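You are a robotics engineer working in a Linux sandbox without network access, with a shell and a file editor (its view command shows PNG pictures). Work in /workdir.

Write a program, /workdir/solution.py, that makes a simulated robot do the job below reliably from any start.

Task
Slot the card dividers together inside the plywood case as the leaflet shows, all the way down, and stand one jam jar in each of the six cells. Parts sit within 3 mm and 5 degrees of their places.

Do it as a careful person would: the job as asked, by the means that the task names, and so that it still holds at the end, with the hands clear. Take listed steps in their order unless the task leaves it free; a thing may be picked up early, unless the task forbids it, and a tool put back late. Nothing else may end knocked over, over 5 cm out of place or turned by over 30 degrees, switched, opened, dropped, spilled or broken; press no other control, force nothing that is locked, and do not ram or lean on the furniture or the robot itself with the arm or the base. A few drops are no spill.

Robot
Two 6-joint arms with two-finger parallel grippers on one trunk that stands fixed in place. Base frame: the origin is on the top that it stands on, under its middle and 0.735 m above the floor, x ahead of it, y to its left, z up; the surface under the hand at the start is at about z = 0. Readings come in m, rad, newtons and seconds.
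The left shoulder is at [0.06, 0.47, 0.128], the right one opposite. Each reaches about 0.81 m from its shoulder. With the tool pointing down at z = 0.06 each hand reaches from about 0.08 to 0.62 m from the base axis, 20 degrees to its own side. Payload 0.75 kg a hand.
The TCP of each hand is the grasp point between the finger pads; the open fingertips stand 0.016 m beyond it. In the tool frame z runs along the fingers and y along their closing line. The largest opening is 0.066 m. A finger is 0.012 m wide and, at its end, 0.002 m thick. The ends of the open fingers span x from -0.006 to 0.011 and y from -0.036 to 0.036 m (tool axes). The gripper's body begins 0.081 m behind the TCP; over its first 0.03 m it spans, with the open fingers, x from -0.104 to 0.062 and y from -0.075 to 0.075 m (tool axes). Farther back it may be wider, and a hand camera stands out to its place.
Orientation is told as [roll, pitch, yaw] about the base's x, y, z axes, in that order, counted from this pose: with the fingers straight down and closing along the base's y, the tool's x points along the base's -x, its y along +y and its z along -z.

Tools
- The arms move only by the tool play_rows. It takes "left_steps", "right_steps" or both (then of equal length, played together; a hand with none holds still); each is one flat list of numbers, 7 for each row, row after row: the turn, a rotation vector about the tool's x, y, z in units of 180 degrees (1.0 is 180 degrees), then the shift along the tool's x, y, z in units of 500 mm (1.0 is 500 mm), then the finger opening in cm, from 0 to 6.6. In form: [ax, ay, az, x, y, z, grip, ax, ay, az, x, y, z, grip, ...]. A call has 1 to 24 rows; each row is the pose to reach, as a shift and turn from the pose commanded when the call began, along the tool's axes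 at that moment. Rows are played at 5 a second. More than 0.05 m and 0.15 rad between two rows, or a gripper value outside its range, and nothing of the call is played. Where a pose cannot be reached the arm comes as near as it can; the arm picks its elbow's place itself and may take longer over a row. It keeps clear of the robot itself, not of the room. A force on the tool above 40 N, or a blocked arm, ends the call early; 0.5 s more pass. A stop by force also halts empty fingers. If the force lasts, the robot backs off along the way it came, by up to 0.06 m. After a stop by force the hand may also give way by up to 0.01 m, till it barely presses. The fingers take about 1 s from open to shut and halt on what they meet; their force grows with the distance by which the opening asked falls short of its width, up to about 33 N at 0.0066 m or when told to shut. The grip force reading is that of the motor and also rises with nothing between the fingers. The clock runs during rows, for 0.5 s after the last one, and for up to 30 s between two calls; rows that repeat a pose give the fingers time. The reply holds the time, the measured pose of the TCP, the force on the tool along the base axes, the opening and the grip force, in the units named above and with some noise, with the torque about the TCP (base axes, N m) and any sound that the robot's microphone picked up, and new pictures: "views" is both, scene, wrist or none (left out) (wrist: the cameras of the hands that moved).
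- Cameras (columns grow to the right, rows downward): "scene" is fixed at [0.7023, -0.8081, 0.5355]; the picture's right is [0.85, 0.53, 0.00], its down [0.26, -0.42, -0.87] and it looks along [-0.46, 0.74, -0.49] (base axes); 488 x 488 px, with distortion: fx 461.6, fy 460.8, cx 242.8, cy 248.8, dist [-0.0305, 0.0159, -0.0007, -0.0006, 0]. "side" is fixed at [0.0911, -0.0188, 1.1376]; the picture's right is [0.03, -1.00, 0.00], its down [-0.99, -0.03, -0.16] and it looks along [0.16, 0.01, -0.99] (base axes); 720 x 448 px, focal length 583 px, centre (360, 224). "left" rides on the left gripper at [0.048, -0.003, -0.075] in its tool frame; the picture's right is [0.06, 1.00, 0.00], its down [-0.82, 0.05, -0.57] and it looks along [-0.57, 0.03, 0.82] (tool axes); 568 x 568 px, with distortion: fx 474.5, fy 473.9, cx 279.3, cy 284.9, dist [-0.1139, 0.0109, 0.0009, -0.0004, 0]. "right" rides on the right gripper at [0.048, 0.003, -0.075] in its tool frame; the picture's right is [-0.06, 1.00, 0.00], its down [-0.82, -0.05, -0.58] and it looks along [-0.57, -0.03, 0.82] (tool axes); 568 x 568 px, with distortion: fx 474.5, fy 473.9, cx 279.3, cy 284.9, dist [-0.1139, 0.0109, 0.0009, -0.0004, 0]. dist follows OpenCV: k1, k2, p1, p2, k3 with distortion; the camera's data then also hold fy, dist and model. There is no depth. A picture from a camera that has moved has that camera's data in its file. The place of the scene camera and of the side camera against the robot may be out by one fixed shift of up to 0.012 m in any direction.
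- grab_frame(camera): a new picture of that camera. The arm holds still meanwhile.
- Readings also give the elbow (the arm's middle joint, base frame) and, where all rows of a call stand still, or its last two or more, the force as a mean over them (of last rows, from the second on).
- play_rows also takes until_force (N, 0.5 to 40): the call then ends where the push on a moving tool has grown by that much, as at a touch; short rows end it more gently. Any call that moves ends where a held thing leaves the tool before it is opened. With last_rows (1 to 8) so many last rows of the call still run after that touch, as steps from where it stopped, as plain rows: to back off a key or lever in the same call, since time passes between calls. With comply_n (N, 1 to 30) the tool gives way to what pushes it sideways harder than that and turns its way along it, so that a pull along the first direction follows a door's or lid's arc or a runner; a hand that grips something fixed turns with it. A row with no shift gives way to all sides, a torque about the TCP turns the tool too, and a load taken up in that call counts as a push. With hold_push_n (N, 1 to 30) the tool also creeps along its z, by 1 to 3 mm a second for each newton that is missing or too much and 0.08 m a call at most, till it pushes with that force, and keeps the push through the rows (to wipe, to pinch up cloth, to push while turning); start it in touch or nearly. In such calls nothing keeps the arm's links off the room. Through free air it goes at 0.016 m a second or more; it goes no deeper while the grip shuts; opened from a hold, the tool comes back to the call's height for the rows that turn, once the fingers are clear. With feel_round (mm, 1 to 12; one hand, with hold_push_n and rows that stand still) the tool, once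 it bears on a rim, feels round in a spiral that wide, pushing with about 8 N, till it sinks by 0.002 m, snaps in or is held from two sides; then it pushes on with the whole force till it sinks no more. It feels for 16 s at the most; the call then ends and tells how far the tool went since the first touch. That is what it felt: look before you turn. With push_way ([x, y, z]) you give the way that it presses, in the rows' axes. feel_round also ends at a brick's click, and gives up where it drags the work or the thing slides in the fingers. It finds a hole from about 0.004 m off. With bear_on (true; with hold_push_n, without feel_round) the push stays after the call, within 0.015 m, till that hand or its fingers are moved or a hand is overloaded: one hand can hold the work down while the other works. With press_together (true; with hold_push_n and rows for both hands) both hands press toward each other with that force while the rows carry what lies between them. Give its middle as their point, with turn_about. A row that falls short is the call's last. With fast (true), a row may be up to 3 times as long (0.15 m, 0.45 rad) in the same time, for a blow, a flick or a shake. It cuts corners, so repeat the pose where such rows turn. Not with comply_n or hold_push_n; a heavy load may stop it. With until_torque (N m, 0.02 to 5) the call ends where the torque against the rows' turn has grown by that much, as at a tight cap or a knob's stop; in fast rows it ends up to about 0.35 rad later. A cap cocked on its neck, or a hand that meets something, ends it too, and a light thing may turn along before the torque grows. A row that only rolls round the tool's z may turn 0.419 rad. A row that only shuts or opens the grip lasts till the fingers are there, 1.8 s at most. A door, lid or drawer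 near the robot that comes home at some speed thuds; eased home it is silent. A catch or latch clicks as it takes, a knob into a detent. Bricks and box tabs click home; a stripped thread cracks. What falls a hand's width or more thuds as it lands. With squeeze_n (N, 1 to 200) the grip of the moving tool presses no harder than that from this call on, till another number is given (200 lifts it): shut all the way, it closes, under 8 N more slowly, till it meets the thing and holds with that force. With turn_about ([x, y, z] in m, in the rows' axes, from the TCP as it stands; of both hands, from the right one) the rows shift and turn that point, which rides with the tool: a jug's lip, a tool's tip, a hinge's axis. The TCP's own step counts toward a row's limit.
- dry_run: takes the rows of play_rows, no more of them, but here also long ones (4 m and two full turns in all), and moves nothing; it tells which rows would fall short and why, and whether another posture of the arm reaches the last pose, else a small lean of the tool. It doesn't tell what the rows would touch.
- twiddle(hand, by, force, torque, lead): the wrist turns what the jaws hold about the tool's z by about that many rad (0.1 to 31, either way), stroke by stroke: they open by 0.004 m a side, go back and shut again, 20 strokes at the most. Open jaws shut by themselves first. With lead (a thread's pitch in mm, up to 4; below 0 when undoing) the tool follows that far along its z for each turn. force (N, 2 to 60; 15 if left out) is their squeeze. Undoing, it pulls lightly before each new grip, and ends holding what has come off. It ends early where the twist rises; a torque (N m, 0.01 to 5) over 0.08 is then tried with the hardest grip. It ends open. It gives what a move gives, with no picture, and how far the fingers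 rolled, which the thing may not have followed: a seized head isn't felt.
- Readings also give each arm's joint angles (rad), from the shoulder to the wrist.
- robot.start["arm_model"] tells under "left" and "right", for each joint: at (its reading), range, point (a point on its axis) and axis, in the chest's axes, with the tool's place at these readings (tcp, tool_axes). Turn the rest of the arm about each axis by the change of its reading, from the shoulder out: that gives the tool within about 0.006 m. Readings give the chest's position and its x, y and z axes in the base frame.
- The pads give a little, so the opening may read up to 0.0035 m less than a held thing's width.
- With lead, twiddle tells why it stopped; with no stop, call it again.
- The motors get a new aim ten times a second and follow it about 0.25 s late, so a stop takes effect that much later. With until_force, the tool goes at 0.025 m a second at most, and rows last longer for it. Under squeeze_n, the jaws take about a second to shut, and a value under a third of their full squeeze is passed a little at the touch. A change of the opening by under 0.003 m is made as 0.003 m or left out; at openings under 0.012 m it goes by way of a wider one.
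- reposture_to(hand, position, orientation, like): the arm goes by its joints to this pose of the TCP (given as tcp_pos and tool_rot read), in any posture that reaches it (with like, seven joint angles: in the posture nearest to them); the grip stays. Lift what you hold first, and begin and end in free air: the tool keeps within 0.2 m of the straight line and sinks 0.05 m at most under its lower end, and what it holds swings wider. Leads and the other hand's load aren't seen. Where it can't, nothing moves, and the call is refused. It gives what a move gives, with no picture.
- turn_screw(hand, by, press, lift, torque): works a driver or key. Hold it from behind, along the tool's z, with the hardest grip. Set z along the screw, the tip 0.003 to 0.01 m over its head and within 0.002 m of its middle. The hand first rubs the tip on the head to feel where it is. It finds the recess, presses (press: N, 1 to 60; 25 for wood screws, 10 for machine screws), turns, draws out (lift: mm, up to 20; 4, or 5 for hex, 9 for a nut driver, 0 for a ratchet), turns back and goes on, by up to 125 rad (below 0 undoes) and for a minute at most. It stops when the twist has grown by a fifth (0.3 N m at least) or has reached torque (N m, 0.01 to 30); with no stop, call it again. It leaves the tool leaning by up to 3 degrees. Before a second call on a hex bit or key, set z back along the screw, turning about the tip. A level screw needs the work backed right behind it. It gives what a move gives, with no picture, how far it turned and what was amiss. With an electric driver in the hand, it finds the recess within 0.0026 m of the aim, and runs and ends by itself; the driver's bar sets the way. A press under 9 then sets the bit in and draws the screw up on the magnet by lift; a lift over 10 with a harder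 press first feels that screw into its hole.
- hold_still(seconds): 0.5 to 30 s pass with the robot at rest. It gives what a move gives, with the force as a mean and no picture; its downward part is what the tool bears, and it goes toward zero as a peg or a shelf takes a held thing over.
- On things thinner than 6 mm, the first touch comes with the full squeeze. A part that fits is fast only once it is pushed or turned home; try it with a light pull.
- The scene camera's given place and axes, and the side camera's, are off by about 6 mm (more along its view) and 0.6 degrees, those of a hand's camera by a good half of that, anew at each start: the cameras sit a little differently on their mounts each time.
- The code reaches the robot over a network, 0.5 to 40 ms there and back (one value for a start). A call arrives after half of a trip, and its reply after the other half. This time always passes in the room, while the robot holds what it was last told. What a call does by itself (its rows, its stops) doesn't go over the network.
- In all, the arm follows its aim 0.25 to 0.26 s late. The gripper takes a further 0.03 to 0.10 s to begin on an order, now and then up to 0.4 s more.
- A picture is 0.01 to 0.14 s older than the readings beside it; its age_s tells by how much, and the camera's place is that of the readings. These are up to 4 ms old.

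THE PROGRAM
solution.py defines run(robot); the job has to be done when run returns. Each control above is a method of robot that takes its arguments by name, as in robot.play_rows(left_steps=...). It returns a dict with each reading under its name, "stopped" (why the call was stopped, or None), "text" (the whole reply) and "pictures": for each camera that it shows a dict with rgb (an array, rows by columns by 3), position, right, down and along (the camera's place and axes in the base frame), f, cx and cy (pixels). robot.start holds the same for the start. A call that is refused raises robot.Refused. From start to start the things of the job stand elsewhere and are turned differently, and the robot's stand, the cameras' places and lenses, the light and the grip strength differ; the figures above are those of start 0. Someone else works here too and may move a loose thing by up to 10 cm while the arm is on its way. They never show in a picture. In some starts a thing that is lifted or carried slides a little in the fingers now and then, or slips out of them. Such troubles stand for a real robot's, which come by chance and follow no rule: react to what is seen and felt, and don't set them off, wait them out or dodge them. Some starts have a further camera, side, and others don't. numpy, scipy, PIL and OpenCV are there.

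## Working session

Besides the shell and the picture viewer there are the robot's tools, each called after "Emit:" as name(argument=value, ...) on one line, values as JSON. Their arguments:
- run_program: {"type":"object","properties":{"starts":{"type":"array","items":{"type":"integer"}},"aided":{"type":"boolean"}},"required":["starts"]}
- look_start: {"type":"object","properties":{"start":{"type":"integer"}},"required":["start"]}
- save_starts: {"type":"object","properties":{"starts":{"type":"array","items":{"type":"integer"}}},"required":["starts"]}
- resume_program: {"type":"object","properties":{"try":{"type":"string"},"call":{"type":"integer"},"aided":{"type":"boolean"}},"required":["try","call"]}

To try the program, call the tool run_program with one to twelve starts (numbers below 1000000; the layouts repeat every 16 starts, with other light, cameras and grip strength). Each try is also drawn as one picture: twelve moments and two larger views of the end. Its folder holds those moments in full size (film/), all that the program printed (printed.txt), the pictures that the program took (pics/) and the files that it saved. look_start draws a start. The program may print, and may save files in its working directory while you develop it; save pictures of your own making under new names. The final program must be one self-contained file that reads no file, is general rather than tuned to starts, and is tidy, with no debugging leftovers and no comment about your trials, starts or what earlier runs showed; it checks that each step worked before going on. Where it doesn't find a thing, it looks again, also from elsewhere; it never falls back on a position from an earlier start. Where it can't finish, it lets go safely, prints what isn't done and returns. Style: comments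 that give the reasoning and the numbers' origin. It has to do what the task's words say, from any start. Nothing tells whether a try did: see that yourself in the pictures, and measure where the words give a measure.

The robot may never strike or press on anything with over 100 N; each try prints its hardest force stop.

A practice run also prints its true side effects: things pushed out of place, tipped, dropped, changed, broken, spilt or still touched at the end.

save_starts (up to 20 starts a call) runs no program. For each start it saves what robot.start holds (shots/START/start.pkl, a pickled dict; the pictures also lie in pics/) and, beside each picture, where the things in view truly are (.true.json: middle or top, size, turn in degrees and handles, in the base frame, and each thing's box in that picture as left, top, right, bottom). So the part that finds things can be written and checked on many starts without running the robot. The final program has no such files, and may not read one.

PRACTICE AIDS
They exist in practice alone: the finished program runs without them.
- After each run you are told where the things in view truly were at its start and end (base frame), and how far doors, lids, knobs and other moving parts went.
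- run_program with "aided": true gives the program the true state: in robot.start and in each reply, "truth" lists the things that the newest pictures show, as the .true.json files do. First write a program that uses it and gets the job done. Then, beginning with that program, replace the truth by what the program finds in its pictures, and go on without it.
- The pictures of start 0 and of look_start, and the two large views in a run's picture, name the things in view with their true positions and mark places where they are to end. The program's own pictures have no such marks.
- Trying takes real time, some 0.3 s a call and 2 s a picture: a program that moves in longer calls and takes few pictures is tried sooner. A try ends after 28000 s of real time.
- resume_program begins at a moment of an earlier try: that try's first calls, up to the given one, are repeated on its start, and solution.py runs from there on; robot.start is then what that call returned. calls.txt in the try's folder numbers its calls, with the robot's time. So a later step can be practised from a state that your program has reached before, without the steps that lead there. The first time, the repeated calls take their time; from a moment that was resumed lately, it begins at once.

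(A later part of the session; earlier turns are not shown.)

View /workdir/runs/018_start110/film.png

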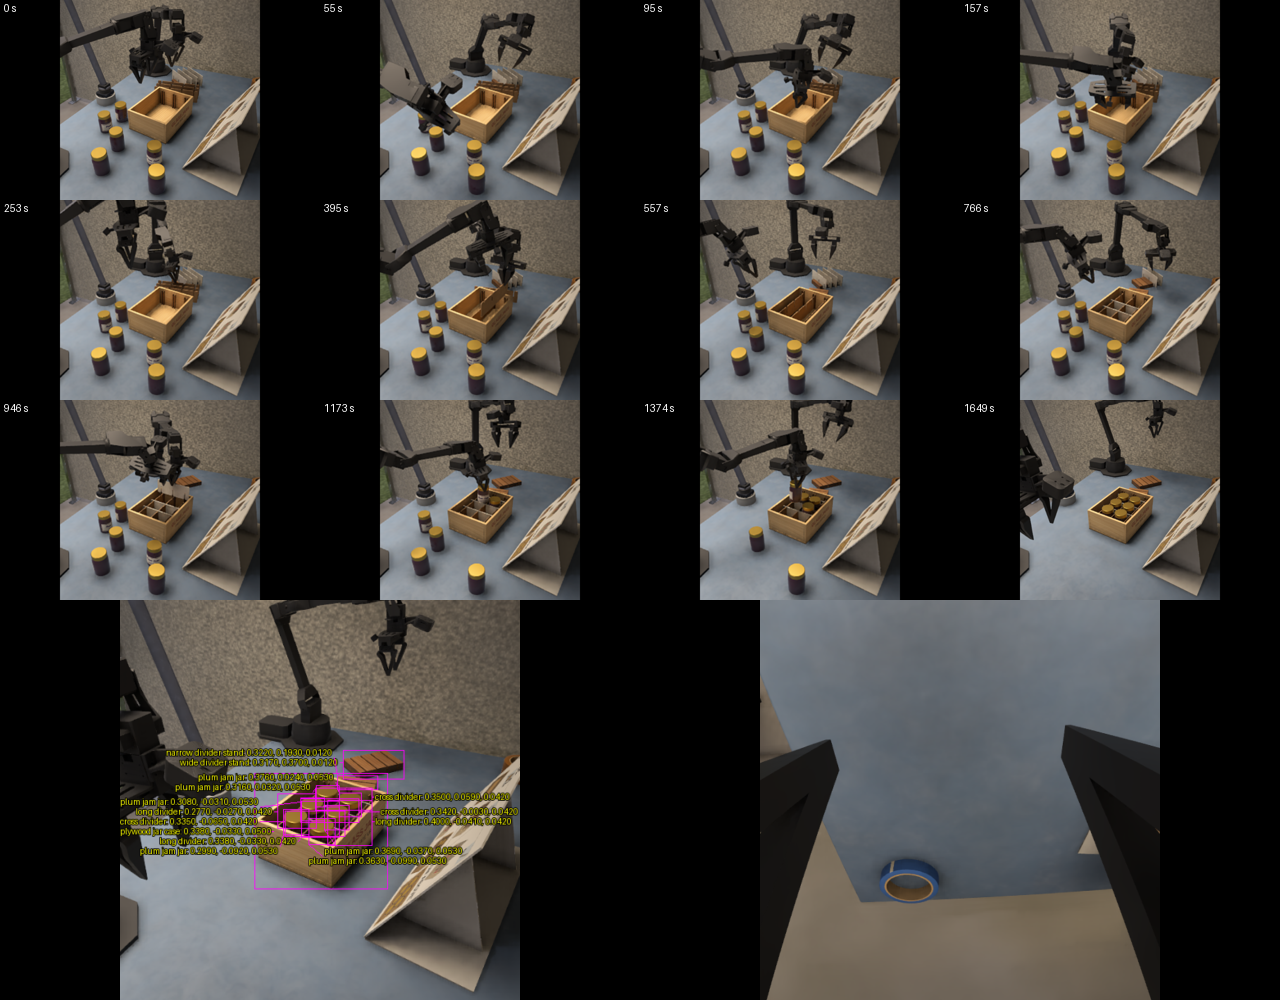

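Emit:
run_program(starts=[105,122,123,124,125,126,127,128,129,130,131,132])

```text
start 105: the program ran to its end; ended at 1742 s after 1095 calls; force stops 0; side effects: none; picture: runs/019_start105/film.png
truly, at the start (base frame, m): plywood jar case middle [0.258, -0.036, 0.05], turned 10.0 degrees; long divider middle [0.319, 0.222, 0.041], turned -26.0 degrees; long divider middle [0.304, 0.19, 0.041], turned -26.0 degrees; long divider middle [0.288, 0.157, 0.041], turned -26.0 degrees; cross divider middle [0.374, 0.44, 0.041], turned 24.0 degrees; cross divider middle [0.388, 0.407, 0.041], turned 24.0 degrees; cross divider middle [0.402, 0.374, 0.041], turned 24.0 degrees; cross divider middle [0.417, 0.341, 0.041], turned 24.0 degrees; plum jam jar middle [0.251, -0.221, 0.044], turned -71.0 degrees; plum jam jar middle [0.428, -0.41, 0.044], turned 80.0 degrees; plum jam jar middle [0.367, -0.268, 0.044], turned 27.0 degrees; plum jam jar middle [0.177, -0.339, 0.044], turned -152.0 degrees; plum jam jar middle [0.472, -0.08, 0.044], turned 177.0 degrees; plum jam jar middle [0.316, -0.374, 0.044], turned 134.0 degrees; narrow divider stand middle [0.304, 0.19, 0.012], turned -116.0 degrees; wide divider stand middle [0.395, 0.391, 0.012], turned -66.0 degrees
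truly, at the end (base frame, m): plywood jar case middle [0.258, -0.036, 0.05], turned 10.0 degrees; long divider middle [0.259, -0.036, 0.042], turned 10.0 degrees; long divider middle [0.248, 0.025, 0.042], turned 10.0 degrees; long divider middle [0.269, -0.097, 0.042], turned -170.0 degrees; cross divider middle [0.228, -0.041, 0.042], turned -80.0 degrees; cross divider middle [0.289, -0.031, 0.042], turned -80.0 degrees; cross divider middle [0.167, -0.053, 0.042], turned -80.0 degrees; cross divider middle [0.35, -0.019, 0.042], turned -80.0 degrees; plum jam jar middle [0.326, -0.054, 0.053], turned -60.0 degrees; plum jam jar middle [0.254, -0.007, 0.053], turned 126.0 degrees; plum jam jar middle [0.265, -0.067, 0.053], turned 58.0 degrees; plum jam jar middle [0.193, -0.017, 0.053], turned -153.0 degrees; plum jam jar middle [0.202, -0.077, 0.053], turned -163.0 degrees; plum jam jar middle [0.314, 0.007, 0.053], turned 175.0 degrees; wide divider stand middle [0.395, 0.391, 0.012], turned -66.0 degrees; narrow divider stand middle [0.304, 0.191, 0.012], turned -116.0 degrees
All dividers and jars were seen in their places.

start 122: the program ran to its end; ended at 1983 s after 1259 calls; force stops 0; side effects: none; picture: runs/019_start122/film.png
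truly, at the start (base frame, m): plywood jar case middle [0.291, -0.092, 0.05], turned -88.0 degrees; long divider middle [0.282, 0.175, 0.041], turned 26.0 degrees; long divider middle [0.298, 0.143, 0.041], turned 26.0 degrees; long divider middle [0.314, 0.11, 0.041], turned 26.0 degrees; cross divider middle [0.313, 0.39, 0.041], turned -9.0 degrees; cross divider middle [0.307, 0.355, 0.041], turned -9.0 degrees; cross divider middle [0.301, 0.319, 0.041], turned -9.0 degrees; cross divider middle [0.296, 0.284, 0.041], turned -9.0 degrees; plum jam jar middle [0.079, -0.25, 0.044], turned 80.0 degrees; plum jam jar middle [0.147, 0.013, 0.044], turned -92.0 degrees; plum jam jar middle [0.35, -0.452, 0.044], turned 36.0 degrees; plum jam jar middle [0.362, -0.295, 0.044], turned -96.0 degrees; plum jam jar middle [0.447, -0.196, 0.044], turned -176.0 degrees; plum jam jar middle [0.179, -0.318, 0.044], turned 148.0 degrees; narrow divider stand middle [0.298, 0.143, 0.012], turned -64.0 degrees; wide divider stand middle [0.304, 0.337, 0.012], turned -99.0 degrees
truly, at the end (base frame, m): plywood jar case middle [0.291, -0.091, 0.05], turned -88.0 degrees; long divider middle [0.229, -0.094, 0.042], turned -88.0 degrees; long divider middle [0.353, -0.09, 0.042], turned -88.0 degrees; long divider middle [0.29, -0.092, 0.042], turned -88.0 degrees; cross divider middle [0.29, -0.062, 0.042], turned 2.0 degrees; cross divider middle [0.288, 0.001, 0.042], turned -178.0 degrees; cross divider middle [0.294, -0.185, 0.042], turned -178.0 degrees; cross divider middle [0.292, -0.124, 0.042], turned -178.0 degrees; plum jam jar middle [0.26, -0.093, 0.053], turned 52.0 degrees; plum jam jar middle [0.261, -0.157, 0.053], turned -77.0 degrees; plum jam jar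 middle [0.323, -0.091, 0.053], turned 88.0 degrees; plum jam jar middle [0.32, -0.03, 0.053], turned -65.0 degrees; plum jam jar middle [0.324, -0.154, 0.053], turned -154.0 degrees; plum jam jar middle [0.259, -0.031, 0.053], turned 144.0 degrees; wide divider stand middle [0.304, 0.337, 0.012], turned -99.0 degrees; narrow divider stand middle [0.296, 0.148, 0.012], turned -65.0 degrees
All dividers and jars were seen in their places.

start 123: the program ran to its end; ended at 1785 s after 1188 calls; force stops 0; side effects: none; picture: runs/019_start123/film.png
truly, at the start (base frame, m): plywood jar case middle [0.307, 0.048, 0.05], turned 173.0 degrees; long divider middle [0.321, 0.274, 0.041], turned -4.0 degrees; long divider middle [0.318, 0.238, 0.041], turned -4.0 degrees; long divider middle [0.315, 0.203, 0.041], turned -4.0 degrees; cross divider middle [0.397, 0.45, 0.041], turned 6.0 degrees; cross divider middle [0.401, 0.415, 0.041], turned 6.0 degrees; cross divider middle [0.405, 0.379, 0.041], turned 6.0 degrees; cross divider middle [0.409, 0.343, 0.041], turned 6.0 degrees; plum jam jar middle [0.187, -0.114, 0.044], turned -13.0 degrees; plum jam jar middle [0.369, -0.42, 0.044], turned -4.0 degrees; plum jam jar middle [0.256, -0.268, 0.044], turned -80.0 degrees; plum jam jar middle [0.414, -0.15, 0.044], turned 3.0 degrees; plum jam jar middle [0.4, -0.245, 0.044], turned 163.0 degrees; plum jam jar middle [0.242, -0.37, 0.044], turned 50.0 degrees; narrow divider stand middle [0.318, 0.238, 0.012], turned -94.0 degrees; leaflet middle [0.633, -0.027, 0.133], turned -95.0 degrees
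truly, at the end (base frame, m): plywood jar case middle [0.307, 0.048, 0.05], turned 173.0 degrees; long divider middle [0.307, 0.048, 0.042], turned -7.0 degrees; long divider middle [0.315, 0.11, 0.042], turned -7.0 degrees; long divider middle [0.299, -0.013, 0.042], turned -7.0 degrees; cross divider middle [0.338, 0.044, 0.042], turned -97.0 degrees; cross divider middle [0.276, 0.052, 0.042], turned -97.0 degrees; cross divider middle [0.399, 0.037, 0.042], turned -97.0 degrees; cross divider middle [0.214, 0.06, 0.042], turned -97.0 degrees; plum jam jar middle [0.373, 0.07, 0.053], turned 25.0 degrees; plum jam jar middle [0.31, 0.078, 0.053], turned 39.0 degrees; plum jam jar middle [0.241, 0.024, 0.053], turned -87.0 degrees; plum jam jar middle [0.248, 0.086, 0.053], turned -84.0 degrees; plum jam jar middle [0.303, 0.018, 0.053], turned 176.0 degrees; plum jam jar middle [0.364, 0.01, 0.053], turned 83.0 degrees; wide divider stand middle [0.403, 0.397, 0.012], turned -84.0 degrees; narrow divider stand middle [0.318, 0.242, 0.012], turned -95.0 degrees
Trying again: the long divider has moved in the fingers.
All dividers and jars were seen in their places.

start 124: the program ran to its end; ended at 1598 s after 1037 calls; force stops 0; side effects: none; picture: runs/019_start124/film.png
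truly, at the start (base frame, m): plywood jar case middle [0.366, 0.074, 0.05], turned -85.0 degrees; long divider middle [0.311, 0.353, 0.041], turned -2.0 degrees; long divider middle [0.31, 0.317, 0.041], turned -2.0 degrees; long divider middle [0.309, 0.281, 0.041], turned -2.0 degrees; cross divider middle [0.302, 0.546, 0.041], turned 17.0 degrees; cross divider middle [0.313, 0.511, 0.041], turned 17.0 degrees; cross divider middle [0.323, 0.477, 0.041], turned 17.0 degrees; cross divider middle [0.334, 0.443, 0.041], turned 17.0 degrees; plum jam jar middle [0.197, 0.042, 0.044], turned -43.0 degrees; plum jam jar middle [0.403, -0.307, 0.044], turned 18.0 degrees; plum jam jar middle [0.292, -0.252, 0.044], turned -22.0 degrees; plum jam jar middle [0.45, -0.109, 0.044], turned 18.0 degrees; plum jam jar middle [0.251, -0.139, 0.044], turned -15.0 degrees; plum jam jar middle [0.55, -0.244, 0.044], turned -159.0 degrees; narrow divider stand middle [0.31, 0.317, 0.012], turned -92.0 degrees; wide divider stand middle [0.318, 0.494, 0.012], turned -73.0 degrees
truly, at the end (base frame, m): plywood jar case middle [0.366, 0.074, 0.05], turned -85.0 degrees; long divider middle [0.366, 0.075, 0.042], turned -85.0 degrees; long divider middle [0.428, 0.08, 0.042], turned -85.0 degrees; long divider middle [0.304, 0.07, 0.042], turned -85.0 degrees; cross divider middle [0.369, 0.044, 0.042], turned 5.0 degrees; cross divider middle [0.364, 0.106, 0.042], turned 5.0 degrees; cross divider middle [0.374, -0.017, 0.042], turned 5.0 degrees; cross divider middle [0.358, 0.168, 0.042], turned 5.0 degrees; plum jam jar middle [0.391, 0.139, 0.053], turned -19.0 degrees; plum jam jar middle [0.341, 0.012, 0.053], turned 43.0 degrees; plum jam jar middle [0.401, 0.015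, 0.053], turned -7.0 degrees; plum jam jar middle [0.329, 0.133, 0.053], turned 92.0 degrees; plum jam jar middle [0.334, 0.072, 0.053], turned -21.0 degrees; plum jam jar middle [0.396, 0.077, 0.053], turned -125.0 degrees; wide divider stand middle [0.318, 0.494, 0.012], turned -73.0 degrees; narrow divider stand middle [0.31, 0.318, 0.012], turned -92.0 degrees
Trying again: the jar stands elsewhere.
All dividers and jars were seen in their places.

start 125: the program ran to its end; ended at 1868 s after 1215 calls; force stops 0; side effects: none; picture: runs/019_start125/film.png
truly, at the start (base frame, m): plywood jar case middle [0.346, -0.013, 0.05], turned -90.0 degrees; long divider middle [0.322, 0.235, 0.041], turned 3.0 degrees; long divider middle [0.323, 0.199, 0.041], turned 3.0 degrees; long divider middle [0.325, 0.163, 0.041], turned 3.0 degrees; cross divider middle [0.277, 0.416, 0.041], turned -22.0 degrees; cross divider middle [0.264, 0.382, 0.041], turned -22.0 degrees; cross divider middle [0.25, 0.349, 0.041], turned -22.0 degrees; cross divider middle [0.237, 0.315, 0.041], turned -22.0 degrees; plum jam jar middle [0.159, -0.297, 0.044], turned 10.0 degrees; plum jam jar middle [0.269, -0.246, 0.044], turned -166.0 degrees; plum jam jar middle [0.405, -0.2, 0.044], turned -99.0 degrees; plum jam jar middle [0.378, -0.42, 0.044], turned 134.0 degrees; plum jam jar middle [0.499, -0.095, 0.044], turned -81.0 degrees; plum jam jar middle [0.523, -0.297, 0.044], turned -163.0 degrees; narrow divider stand middle [0.323, 0.199, 0.012], turned -87.0 degrees; wide divider stand middle [0.257, 0.366, 0.012], turned -112.0 degrees
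truly, at the end (base frame, m): plywood jar case middle [0.346, -0.014, 0.05], turned -90.0 degrees; long divider middle [0.346, -0.014, 0.042], turned -90.0 degrees; long divider middle [0.408, -0.015, 0.042], turned -90.0 degrees; long divider middle [0.284, -0.013, 0.042], turned -90.0 degrees; cross divider middle [0.346, 0.08, 0.042], turned -1.0 degrees; cross divider middle [0.346, 0.018, 0.042], turned -1.0 degrees; cross divider middle [0.346, -0.106, 0.042], turned -1.0 degrees; cross divider middle [0.346, -0.045, 0.042], turned -1.0 degrees; plum jam jar middle [0.378, -0.013, 0.053], turned 0.0 degrees; plum jam jar middle [0.315, -0.074, 0.053], turned -165.0 degrees; plum jam jar middle [0.378, -0.076, 0.053], turned -89.0 degrees; plum jam jar middle [0.316, -0.012, 0.053], turned 174.0 degrees; plum jam jar middle [0.377, 0.048, 0.053], turned -67.0 degrees; plum jam jar middle [0.316, 0.049, 0.053], turned -132.0 degrees; wide divider stand middle [0.257, 0.365, 0.012], turned -112.0 degrees; narrow divider stand middle [0.323, 0.2, 0.012], turned -88.0 degrees
Trying again: the long divider has moved in the fingers.
Trying again: the long divider has moved in the fingers.
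Trying again: the cross divider has moved in the fingers.
Trying again: the cross divider has moved in the fingers.
All dividers and jars were seen in their places.

start 126: the program ran to its end; ended at 1594 s after 1020 calls; force stops 0; side effects: none; picture: runs/019_start126/film.png
truly, at the start (base frame, m): plywood jar case middle [0.338, -0.033, 0.05], turned -97.0 degrees; long divider middle [0.317, 0.227, 0.041], turned 10.0 degrees; long divider middle [0.323, 0.191, 0.041], turned 10.0 degrees; long divider middle [0.329, 0.156, 0.041], turned 10.0 degrees; cross divider middle [0.351, 0.412, 0.041], turned -39.0 degrees; cross divider middle [0.328, 0.384, 0.041], turned -39.0 degrees; cross divider middle [0.305, 0.357, 0.041], turned -39.0 degrees; cross divider middle [0.283, 0.329, 0.041], turned -39.0 degrees; plum jam jar middle [0.168, -0.104, 0.044], turned -92.0 degrees; plum jam jar middle [0.148, -0.196, 0.044], turned 97.0 degrees; plum jam jar middle [0.472, -0.365, 0.044], turned -153.0 degrees; plum jam jar middle [0.419, -0.272, 0.044], turned 9.0 degrees; plum jam jar middle [0.256, -0.265, 0.044], turned -128.0 degrees; plum jam jar middle [0.271, -0.382, 0.044], turned -121.0 degrees; narrow divider stand middle [0.323, 0.191, 0.012], turned -80.0 degrees; wide divider stand middle [0.317, 0.37, 0.012], turned -129.0 degrees
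truly, at the end (base frame, m): plywood jar case middle [0.339, -0.034, 0.05], turned -97.0 degrees; long divider middle [0.339, -0.034, 0.042], turned -97.0 degrees; long divider middle [0.401, -0.041, 0.042], turned -97.0 degrees; long divider middle [0.277, -0.027, 0.042], turned -97.0 degrees; cross divider middle [0.35, 0.058, 0.042], turned -7.0 degrees; cross divider middle [0.328, -0.127, 0.042], turned 174.0 degrees; cross divider middle [0.343, -0.003, 0.042], turned -6.0 degrees; cross divider middle [0.335, -0.065, 0.042], turned -6.0 degrees; plum jam jar middle [0.377, 0.023, 0.053], turned -69.0 degrees; plum jam jar middle [0.37, -0.036, 0.053], turned 80.0 degrees; plum jam jar middle [0.3, -0.092, 0.053], turned -119.0 degrees; plum jam jar middle [0.316, 0.032, 0.053], turned 32.0 degrees; plum jam jar middle [0.363, -0.098, 0.053], turned -126.0 degrees; plum jam jar middle [0.306, -0.031, 0.053], turned -98.0 degrees; wide divider stand middle [0.317, 0.37, 0.012], turned -129.0 degrees; narrow divider stand middle [0.322, 0.196, 0.012], turned -81.0 degrees
All dividers and jars were seen in their places.

start 127: the program ran to its end; ended at 1683 s after 1040 calls; force stops 0; side effects: none; picture: runs/019_start127/film.png
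truly, at the start (base frame, m): plywood jar case middle [0.428, -0.073, 0.05], turned 92.0 degrees; long divider middle [0.394, 0.209, 0.041], turned -29.0 degrees; long divider middle [0.377, 0.178, 0.041], turned -29.0 degrees; long divider middle [0.359, 0.146, 0.041], turned -29.0 degrees; cross divider middle [0.312, 0.426, 0.041], turned -1.0 degrees; cross divider middle [0.312, 0.39, 0.041], turned -1.0 degrees; cross divider middle [0.311, 0.354, 0.041], turned -1.0 degrees; cross divider middle [0.311, 0.318, 0.041], turned -1.0 degrees; plum jam jar middle [0.42, -0.406, 0.044], turned 135.0 degrees; plum jam jar middle [0.204, -0.016, 0.044], turned 142.0 degrees; plum jam jar middle [0.263, -0.1, 0.044], turned 13.0 degrees; plum jam jar middle [0.481, -0.307, 0.044], turned 139.0 degrees; plum jam jar middle [0.266, -0.251, 0.044], turned -37.0 degrees; plum jam jar middle [0.176, -0.215, 0.044], turned -22.0 degrees; narrow divider stand middle [0.377, 0.178, 0.012], turned -119.0 degrees; wide divider stand middle [0.311, 0.372, 0.012], turned -91.0 degrees
truly, at the end (base frame, m): plywood jar case middle [0.428, -0.073, 0.05], turned 92.0 degrees; long divider middle [0.428, -0.073, 0.042], turned -88.0 degrees; long divider middle [0.366, -0.075, 0.042], turned -88.0 degrees; long divider middle [0.489, -0.07, 0.042], turned 92.0 degrees; cross divider middle [0.424, 0.021, 0.042], turned 2.0 degrees; cross divider middle [0.431, -0.166, 0.042], turned 2.0 degrees; cross divider middle [0.426, -0.042, 0.042], turned 2.0 degrees; cross divider middle [0.429, -0.104, 0.042], turned 2.0 degrees; plum jam jar middle [0.456, -0.009, 0.053], turned 177.0 degrees; plum jam jar middle [0.462, -0.133, 0.053], turned 114.0 degrees; plum jam jar middle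 [0.459, -0.07, 0.053], turned -6.0 degrees; plum jam jar middle [0.394, -0.012, 0.053], turned 172.0 degrees; plum jam jar middle [0.397, -0.074, 0.053], turned -36.0 degrees; plum jam jar middle [0.4, -0.136, 0.053], turned -40.0 degrees; wide divider stand middle [0.311, 0.372, 0.012], turned -91.0 degrees; narrow divider stand middle [0.377, 0.179, 0.012], turned -119.0 degrees
All dividers and jars were seen in their places.

start 128: the program ran to its end; ended at 1657 s after 1062 calls; force stops 0; side effects: none; picture: runs/019_start128/film.png
truly, at the start (base frame, m): plywood jar case middle [0.387, -0.048, 0.05], turned -105.0 degrees; long divider middle [0.235, 0.231, 0.041], turned -2.0 degrees; long divider middle [0.233, 0.195, 0.041], turned -2.0 degrees; long divider middle [0.232, 0.159, 0.041], turned -2.0 degrees; cross divider middle [0.265, 0.425, 0.041], turned -3.0 degrees; cross divider middle [0.263, 0.389, 0.041], turned -3.0 degrees; cross divider middle [0.261, 0.353, 0.041], turned -3.0 degrees; cross divider middle [0.26, 0.317, 0.041], turned -3.0 degrees; plum jam jar middle [0.097, -0.261, 0.044], turned 48.0 degrees; plum jam jar middle [0.222, -0.291, 0.044], turned -157.0 degrees; plum jam jar middle [0.178, -0.004, 0.044], turned 110.0 degrees; plum jam jar middle [0.353, -0.319, 0.044], turned -42.0 degrees; plum jam jar middle [0.546, -0.278, 0.044], turned 41.0 degrees; plum jam jar middle [0.432, -0.455, 0.044], turned 107.0 degrees; narrow divider stand middle [0.233, 0.195, 0.012], turned -92.0 degrees; leaflet middle [0.636, 0.061, 0.133], turned -89.0 degrees
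truly, at the end (base frame, m): plywood jar case middle [0.387, -0.048, 0.05], turned -105.0 degrees; long divider middle [0.388, -0.049, 0.042], turned -105.0 degrees; long divider middle [0.328, -0.033, 0.042], turned -105.0 degrees; long divider middle [0.448, -0.065, 0.042], turned 75.0 degrees; cross divider middle [0.379, -0.078, 0.042], turned 165.0 degrees; cross divider middle [0.395, -0.019, 0.042], turned -15.0 degrees; cross divider middle [0.411, 0.042, 0.042], turned -15.0 degrees; cross divider middle [0.364, -0.139, 0.042], turned 165.0 degrees; plum jam jar middle [0.373, 0.02, 0.053], turned 3.0 degrees; plum jam jar middle [0.403, -0.116, 0.053], turned -162.0 degrees; plum jam jar middle [0.433, 0.004, 0.053], turned 135.0 degrees; plum jam jar middle [0.341, -0.101, 0.053], turned -36.0 degrees; plum jam jar middle [0.417, -0.056, 0.053], turned 66.0 degrees; plum jam jar middle [0.358, -0.04, 0.053], turned 142.0 degrees; wide divider stand middle [0.262, 0.371, 0.012], turned -93.0 degrees; narrow divider stand middle [0.233, 0.195, 0.012], turned -92.0 degrees
All dividers and jars were seen in their places.

start 129: the program ran to its end; ended at 2157 s after 1394 calls; force stops 0; side effects: none; picture: runs/019_start129/film.png
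truly, at the start (base frame, m): plywood jar case middle [0.383, -0.005, 0.05], turned -4.0 degrees; long divider middle [0.391, 0.212, 0.041], turned -3.0 degrees; long divider middle [0.389, 0.176, 0.041], turned -3.0 degrees; long divider middle [0.387, 0.14, 0.041], turned -3.0 degrees; cross divider middle [0.38, 0.405, 0.041], turned 2.0 degrees; cross divider middle [0.382, 0.369, 0.041], turned 2.0 degrees; cross divider middle [0.383, 0.333, 0.041], turned 2.0 degrees; cross divider middle [0.384, 0.297, 0.041], turned 2.0 degrees; plum jam jar middle [0.191, 0.009, 0.044], turned 128.0 degrees; plum jam jar middle [0.262, -0.266, 0.044], turned 32.0 degrees; plum jam jar middle [0.322, -0.463, 0.044], turned -147.0 degrees; plum jam jar middle [0.224, -0.406, 0.044], turned 86.0 degrees; plum jam jar middle [0.263, -0.161, 0.044], turned 32.0 degrees; plum jam jar middle [0.41, -0.225, 0.044], turned -159.0 degrees; narrow divider stand middle [0.389, 0.176, 0.012], turned -93.0 degrees; wide divider stand middle [0.382, 0.351, 0.012], turned -88.0 degrees
truly, at the end (base frame, m): plywood jar case middle [0.384, -0.006, 0.05], turned -4.0 degrees; long divider middle [0.383, -0.006, 0.042], turned -4.0 degrees; long divider middle [0.387, 0.057, 0.042], turned -4.0 degrees; long divider middle [0.378, -0.067, 0.042], turned 176.0 degrees; cross divider middle [0.414, -0.008, 0.042], turned -94.0 degrees; cross divider middle [0.351, -0.003, 0.042], turned -94.0 degrees; cross divider middle [0.29, 0.001, 0.042], turned -94.0 degrees; cross divider middle [0.476, -0.013, 0.042], turned 86.0 degrees; plum jam jar middle [0.448, 0.02, 0.053], turned 153.0 degrees; plum jam jar middle [0.32, -0.031, 0.053], turned 27.0 degrees; plum jam jar middle [0.386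, 0.026, 0.053], turned -93.0 degrees; plum jam jar middle [0.38, -0.037, 0.053], turned 112.0 degrees; plum jam jar middle [0.444, -0.04, 0.053], turned 18.0 degrees; plum jam jar middle [0.323, 0.03, 0.053], turned -133.0 degrees; wide divider stand middle [0.382, 0.352, 0.012], turned -88.0 degrees; narrow divider stand middle [0.389, 0.177, 0.012], turned -93.0 degrees
Trying again: the long divider has moved in the fingers.
All dividers and jars were seen in their places.

start 130: the program ran to its end; ended at 1918 s after 1218 calls; force stops 0; side effects: none; picture: runs/019_start130/film.png
truly, at the start (base frame, m): plywood jar case middle [0.372, -0.056, 0.05], turned -169.0 degrees; long divider middle [0.274, 0.199, 0.041], turned -1.0 degrees; long divider middle [0.273, 0.163, 0.041], turned -1.0 degrees; long divider middle [0.272, 0.127, 0.041], turned -1.0 degrees; cross divider middle [0.386, 0.432, 0.041], turned -38.0 degrees; cross divider middle [0.363, 0.403, 0.041], turned -38.0 degrees; cross divider middle [0.341, 0.375, 0.041], turned -38.0 degrees; cross divider middle [0.319, 0.346, 0.041], turned -38.0 degrees; plum jam jar middle [0.251, -0.406, 0.044], turned 80.0 degrees; plum jam jar middle [0.171, -0.05, 0.044], turned 152.0 degrees; plum jam jar middle [0.288, -0.281, 0.044], turned 38.0 degrees; plum jam jar middle [0.437, -0.245, 0.044], turned -4.0 degrees; plum jam jar middle [0.057, -0.115, 0.044], turned -103.0 degrees; plum jam jar middle [0.394, -0.388, 0.044], turned -30.0 degrees; narrow divider stand middle [0.273, 0.163, 0.012], turned -91.0 degrees; wide divider stand middle [0.352, 0.389, 0.012], turned -128.0 degrees
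truly, at the end (base frame, m): plywood jar case middle [0.372, -0.056, 0.05], turned -169.0 degrees; long divider middle [0.36, 0.005, 0.042], turned 11.0 degrees; long divider middle [0.383, -0.118, 0.042], turned 11.0 degrees; long divider middle [0.371, -0.057, 0.042], turned 11.0 degrees; cross divider middle [0.463, -0.039, 0.042], turned -79.0 degrees; cross divider middle [0.279, -0.074, 0.042], turned -79.0 degrees; cross divider middle [0.402, -0.05, 0.042], turned -79.0 degrees; cross divider middle [0.341, -0.062, 0.042], turned -79.0 degrees; plum jam jar middle [0.44, -0.075, 0.053], turned 108.0 degrees; plum jam jar middle [0.378, -0.087, 0.053], turned 123.0 degrees; plum jam jar middle [0.428, -0.014, 0.053], turned 49.0 degrees; plum jam jar middle [0.364, -0.027, 0.053], turned 24.0 degrees; plum jam jar middle [0.317, -0.098, 0.053], turned -143.0 degrees; plum jam jar middle [0.306, -0.037, 0.053], turned 11.0 degrees; wide divider stand middle [0.352, 0.389, 0.012], turned -128.0 degrees; narrow divider stand middle [0.273, 0.163, 0.012], turned -91.0 degrees
Trying again: the jar stands elsewhere.
All dividers and jars were seen in their places.

start 131: the program ran to its end; ended at 1720 s after 1102 calls; force stops 0; side effects: none; picture: runs/019_start131/film.png
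truly, at the start (base frame, m): plywood jar case middle [0.232, 0.098, 0.05], turned 12.0 degrees; long divider middle [0.299, 0.347, 0.041], turned -27.0 degrees; long divider middle [0.283, 0.315, 0.041], turned -27.0 degrees; long divider middle [0.267, 0.283, 0.041], turned -27.0 degrees; cross divider middle [0.306, 0.586, 0.041], turned 5.0 degrees; cross divider middle [0.309, 0.551, 0.041], turned 5.0 degrees; cross divider middle [0.312, 0.515, 0.041], turned 5.0 degrees; cross divider middle [0.315, 0.479, 0.041], turned 5.0 degrees; plum jam jar middle [0.167, -0.09, 0.044], turned -28.0 degrees; plum jam jar middle [0.105, -0.234, 0.044], turned -156.0 degrees; plum jam jar middle [0.37, -0.329, 0.044], turned 176.0 degrees; plum jam jar middle [0.284, -0.193, 0.044], turned 158.0 degrees; plum jam jar middle [0.429, 0.142, 0.044], turned -103.0 degrees; plum jam jar middle [0.356, -0.086, 0.044], turned -129.0 degrees; wide divider stand middle [0.311, 0.533, 0.012], turned -85.0 degrees; narrow divider stand middle [0.283, 0.315, 0.012], turned -117.0 degrees
truly, at the end (base frame, m): plywood jar case middle [0.232, 0.097, 0.05], turned 12.0 degrees; long divider middle [0.232, 0.097, 0.042], turned 12.0 degrees; long divider middle [0.245, 0.036, 0.042], turned 12.0 degrees; long divider middle [0.219, 0.159, 0.042], turned 12.0 degrees; cross divider middle [0.323, 0.117, 0.042], turned -78.0 degrees; cross divider middle [0.141, 0.078, 0.042], turned -78.0 degrees; cross divider middle [0.262, 0.104, 0.042], turned -78.0 degrees; cross divider middle [0.201, 0.091, 0.042], turned -78.0 degrees; plum jam jar middle [0.225, 0.128, 0.053], turned -7.0 degrees; plum jam jar middle [0.165, 0.115, 0.053], turned -160.0 degrees; plum jam jar middle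 [0.178, 0.055, 0.053], turned -142.0 degrees; plum jam jar middle [0.298, 0.08, 0.053], turned 170.0 degrees; plum jam jar middle [0.287, 0.141, 0.053], turned -120.0 degrees; plum jam jar middle [0.238, 0.068, 0.053], turned -116.0 degrees; wide divider stand middle [0.311, 0.532, 0.012], turned -85.0 degrees; narrow divider stand middle [0.283, 0.315, 0.012], turned -117.0 degrees
All dividers and jars were seen in their places.

start 132: the program ran to its end; ended at 1899 s after 1214 calls; force stops 0; side effects: none; picture: runs/019_start132/film.png
truly, at the start (base frame, m): plywood jar case middle [0.312, -0.07, 0.05], turned -94.0 degrees; long divider middle [0.297, 0.177, 0.041], turned -7.0 degrees; long divider middle [0.292, 0.141, 0.041], turned -7.0 degrees; long divider middle [0.287, 0.105, 0.041], turned -7.0 degrees; cross divider middle [0.171, 0.361, 0.041], turned 20.0 degrees; cross divider middle [0.183, 0.327, 0.041], turned 20.0 degrees; cross divider middle [0.195, 0.293, 0.041], turned 20.0 degrees; cross divider middle [0.207, 0.259, 0.041], turned 20.0 degrees; plum jam jar middle [0.097, -0.204, 0.044], turned 67.0 degrees; plum jam jar middle [0.353, -0.46, 0.044], turned -129.0 degrees; plum jam jar middle [0.389, -0.26, 0.044], turned -178.0 degrees; plum jam jar middle [0.438, -0.346, 0.044], turned 43.0 degrees; plum jam jar middle [0.227, -0.364, 0.044], turned -47.0 degrees; plum jam jar middle [0.003, -0.177, 0.044], turned 39.0 degrees; narrow divider stand middle [0.292, 0.141, 0.012], turned -97.0 degrees; leaflet middle [0.618, -0.13, 0.133], turned -89.0 degrees
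truly, at the end (base frame, m): plywood jar case middle [0.311, -0.069, 0.05], turned -94.0 degrees; long divider middle [0.311, -0.07, 0.042], turned -94.0 degrees; long divider middle [0.373, -0.074, 0.042], turned -94.0 degrees; long divider middle [0.249, -0.066, 0.042], turned -94.0 degrees; cross divider middle [0.313, -0.04, 0.042], turned 176.0 degrees; cross divider middle [0.317, 0.023, 0.042], turned -4.0 degrees; cross divider middle [0.305, -0.163, 0.042], turned 176.0 degrees; cross divider middle [0.309, -0.101, 0.042], turned 176.0 degrees; plum jam jar middle [0.339, -0.132, 0.053], turned 32.0 degrees; plum jam jar middle [0.286, -0.006, 0.053], turned -82.0 degrees; plum jam jar middle [0.276, -0.131, 0.053], turned -160.0 degrees; plum jam jar middle [0.343, -0.072, 0.053], turned 83.0 degrees; plum jam jar middle [0.28, -0.068, 0.053], turned -30.0 degrees; plum jam jar middle [0.347, -0.009, 0.053], turned -4.0 degrees; wide divider stand middle [0.189, 0.311, 0.012], turned -70.0 degrees; narrow divider stand middle [0.292, 0.141, 0.012], turned -97.0 degrees
Trying again: the long divider has moved in the fingers.
Trying again: the right arm stopped: stopped in row 8 (right hand): the held thing left the tool; the commanded pose is now the measured one.
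All dividers and jars were seen in their places.
```

```bash
cd /workdir; python3 dev/score.py <<'EOF'
105: b 258 -36 50 10; l 259 -36 42 10; l 248 25 42 10; l 269 -97 42 -170; c 228 -41 42 -80; c 289 -31 42 -80; c 167 -53 42 -80; c 350 -19 42 -80; j 326 -54 53; j 254 -7 53; j 265 -67 53; j 193 -17 53; j 202 -77 53; j 314 7 53
122: b 291 -91 50 -88; l 229 -94 42 -88; l 353 -90 42 -88; l 290 -92 42 -88; c 290 -62 42 2; c 288 1 42 -178; c 294 -185 42 -178; c 292 -124 42 -178; j 260 -93 53; j 261 -157 53; j 323 -91 53; j 320 -30 53; j 324 -154 53; j 259 -31 53
123: b 307 48 50 173; l 307 48 42 -7; l 315 110 42 -7; l 299 -13 42 -7; c 338 44 42 -97; c 276 52 42 -97; c 399 37 42 -97; c 214 60 42 -97; j 373 70 53; j 310 78 53; j 241 24 53; j 248 86 53; j 303 18 53; j 364 10 53
124: b 366 74 50 -85; l 366 75 42 -85; l 428 80 42 -85; l 304 70 42 -85; c 369 44 42 5; c 364 106 42 5; c 374 -17 42 5; c 358 168 42 5; j 391 139 53; j 341 12 53; j 401 15 53; j 329 133 53; j 334 72 53; j 396 77 53
125: b 346 -14 50 -90; l 346 -14 42 -90; l 408 -15 42 -90; l 284 -13 42 -90; c 346 80 42 -1; c 346 18 42 -1; c 346 -106 42 -1; c 346 -45 42 -1; j 378 -13 53; j 315 -74 53; j 378 -76 53; j 316 -12 53; j 377 48 53; j 316 49 53
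126: b 339 -34 50 -97; l 339 -34 42 -97; l 401 -41 42 -97; l 277 -27 42 -97; c 350 58 42 -7; c 328 -127 42 174; c 343 -3 42 -6; c 335 -65 42 -6; j 377 23 53; j 370 -36 53; j 300 -92 53; j 316 32 53; j 363 -98 53; j 306 -31 53
127: b 428 -73 50 92; l 428 -73 42 -88; l 366 -75 42 -88; l 489 -70 42 92; c 424 21 42 2; c 431 -166 42 2; c 426 -42 42 2; c 429 -104 42 2; j 456 -9 53; j 462 -133 53; j 459 -70 53; j 394 -12 53; j 397 -74 53; j 400 -136 53
128: b 387 -48 50 -105; l 388 -49 42 -105; l 328 -33 42 -105; l 448 -65 42 75; c 379 -78 42 165; c 395 -19 42 -15; c 411 42 42 -15; c 364 -139 42 165; j 373 20 53; j 403 -116 53; j 433 4 53; j 341 -101 53; j 417 -56 53; j 358 -40 53
129: b 384 -6 50 -4; l 383 -6 42 -4; l 387 57 42 -4; l 378 -67 42 176; c 414 -8 42 -94; c 351 -3 42 -94; c 290 1 42 -94; c 476 -13 42 86; j 448 20 53; j 320 -31 53; j 386 26 53; j 380 -37 53; j 444 -40 53; j 323 30 53
130: b 372 -56 50 -169; l 360 5 42 11; l 383 -118 42 11; l 371 -57 42 11; c 463 -39 42 -79; c 279 -74 42 -79; c 402 -50 42 -79; c 341 -62 42 -79; j 440 -75 53; j 378 -87 53; j 428 -14 53; j 364 -27 53; j 317 -98 53; j 306 -37 53
131: b 232 97 50 12; l 232 97 42 12; l 245 36 42 12; l 219 159 42 12; c 323 117 42 -78; c 141 78 42 -78; c 262 104 42 -78; c 201 91 42 -78; j 225 128 53; j 165 115 53; j 178 55 53; j 298 80 53; j 287 141 53; j 238 68 53
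132: b 311 -69 50 -94; l 311 -70 42 -94; l 373 -74 42 -94; l 249 -66 42 -94; c 313 -40 42 176; c 317 23 42 -4; c 305 -163 42 176; c 309 -101 42 176; j 339 -132 53; j 286 -6 53; j 276 -131 53; j 343 -72 53; j 280 -68 53; j 347 -9 53
EOF
cmp solution.py /tmp/solution_018.py && echo same; grep -n "open(\|pickle\|truth\|DBG\|print(" solution.py; grep -niE "start [0-9]|trial|earlier run|run[s]? showed" solution.py; python3 - <<'EOF'
import cv2,glob,numpy as np
ims=[]
for d in sorted(glob.glob('/workdir/runs/01[89]_*')):
    im=cv2.imread(d+'/film.png')[400:600,1020:1220]; im=cv2.resize(im,None,fx=1.3,fy=1.3,interpolation=cv2.INTER_CUBIC); cv2.putText(im,d[-3:],(3,16),0,.55,(0,255,255),2); ims.append(im)
cv2.imwrite('/workdir/dev/v.png',np.vstack([np.hstack(ims[i:i+6]) for i in range(0,24,6)]))
EOF
```

```text
105 dividers 7/7 seats worst 0.7 mm 0.2 deg; jars 6/6 cells: 1.9 1.9 1.3 1.3 1.0 1.5
122 dividers 7/7 seats worst 1.3 mm 0.1 deg; jars 6/6 cells: 0.3 2.5 1.2 1.3 1.3 1.2
123 dividers 7/7 seats worst 0.7 mm 0.1 deg; jars 6/6 cells: 1.5 1.2 1.3 1.4 0.6 0.7
124 dividers 7/7 seats worst 1.0 mm 0.1 deg; jars 6/6 cells: 0.7 1.8 1.4 1.2 1.2 1.0
125 dividers 7/7 seats worst 1.1 mm 0.9 deg; jars 6/6 cells: 1.3 1.7 1.1 2.0 0.2 1.1
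126 dividers 7/7 seats worst 0.6 mm 0.8 deg; jars 6/6 cells: 0.8 1.8 0.8 0.9 1.5 2.3
127 dividers 7/7 seats worst 0.9 mm 0.2 deg; jars 6/6 cells: 0.8 1.2 1.7 0.4 0.3 0.9
128 dividers 7/7 seats worst 0.9 mm 0.2 deg; jars 6/6 cells: 0.7 1.4 0.5 0.9 0.6 0.7
129 dividers 7/7 seats worst 1.4 mm 0.2 deg; jars 6/6 cells: 0.9 1.3 0.9 1.1 1.6 0.8
130 dividers 7/7 seats worst 1.3 mm 0.2 deg; jars 6/6 cells: 1.7 0.6 1.3 2.1 0.6 1.2
131 dividers 7/7 seats worst 1.1 mm 0.0 deg; jars 6/6 cells: 0.6 0.4 1.0 1.0 1.0 1.1
132 dividers 7/7 seats worst 1.3 mm 0.2 deg; jars 6/6 cells: 1.9 1.8 1.5 1.1 0.4 1.3
same
1787:                print(f"Trying again: {trouble}.")
1813:            print(f"Giving up: {trouble}.")
1815:    print(f"Not seen in place: {', '.join(left)}." if left else "All dividers and jars were seen in their places.")
482:    spread is the covariance of the guess. Random trials within it, drawn ever closer round
498:            trials = mean + shrink * rng.standard_normal((600, 6)) @ np.linalg.cholesky(searched).T
499:            trials[0] = mean
501:            column = np.clip(np.rint(2 * (trials @ slopes.T - offsets[0])).astype(int), 0, len(offsets) - 1)
502:            strain = ((trials + away) @ stiffness * (trials + away)).sum(1)
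503:            mean = trials[(soft[np.arange(len(marks)), column].sum(1) - 0.1 * strain).argmax()]
```

View /workdir/dev/v.png

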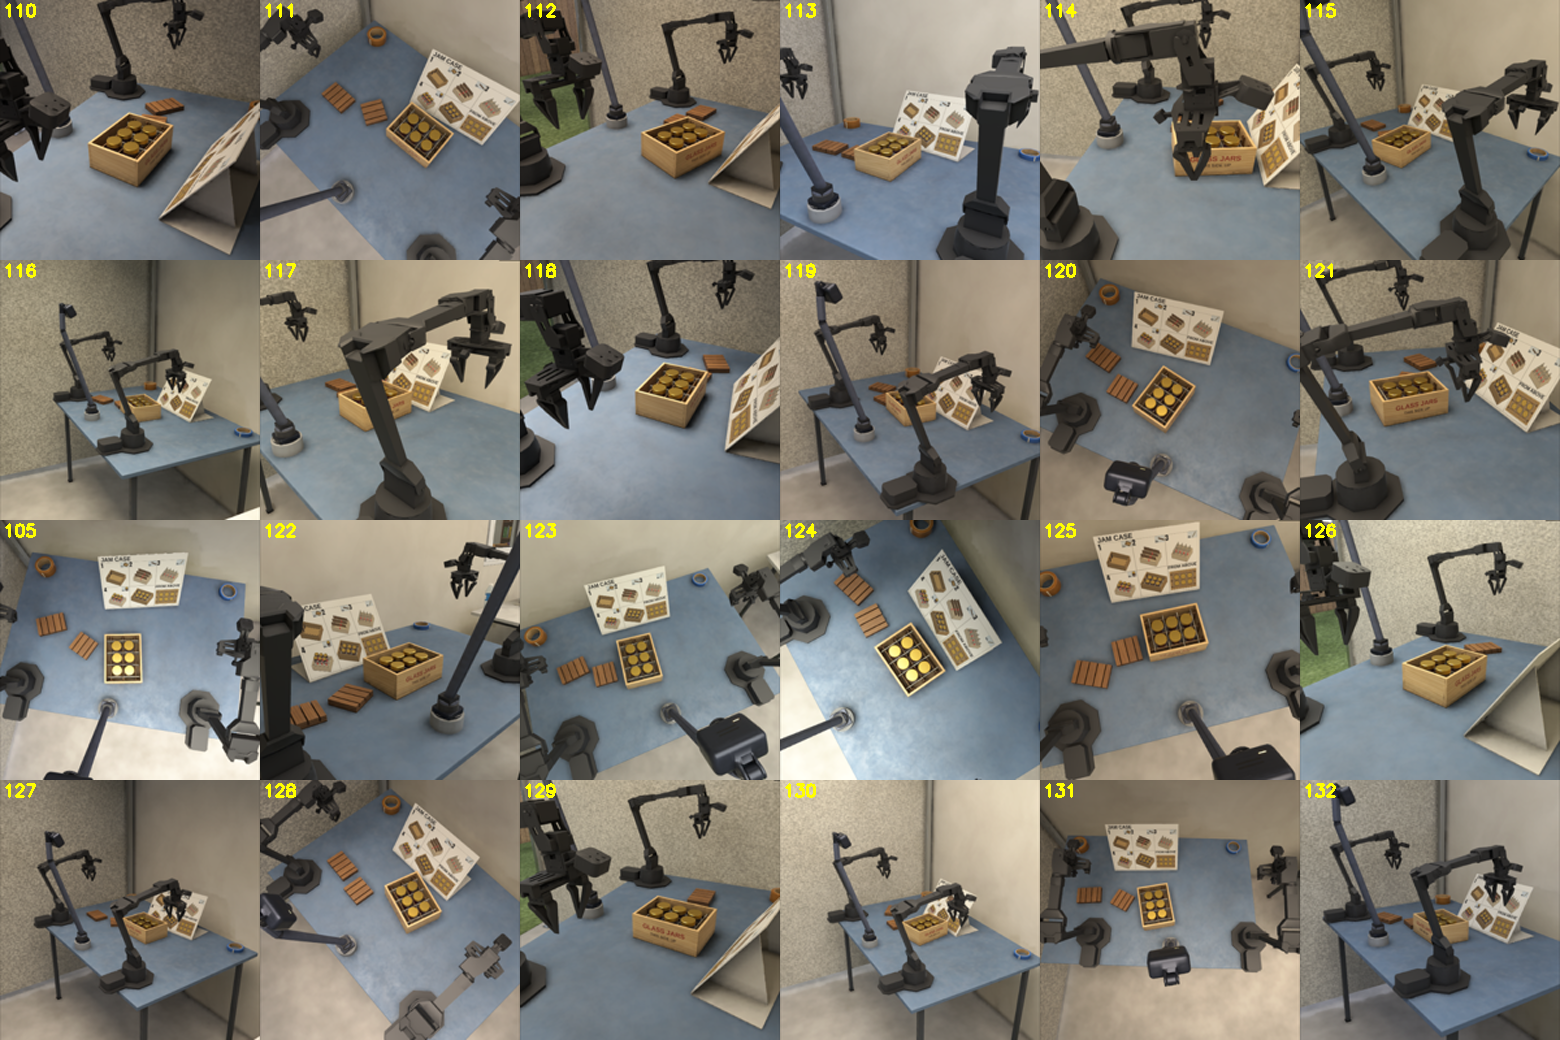

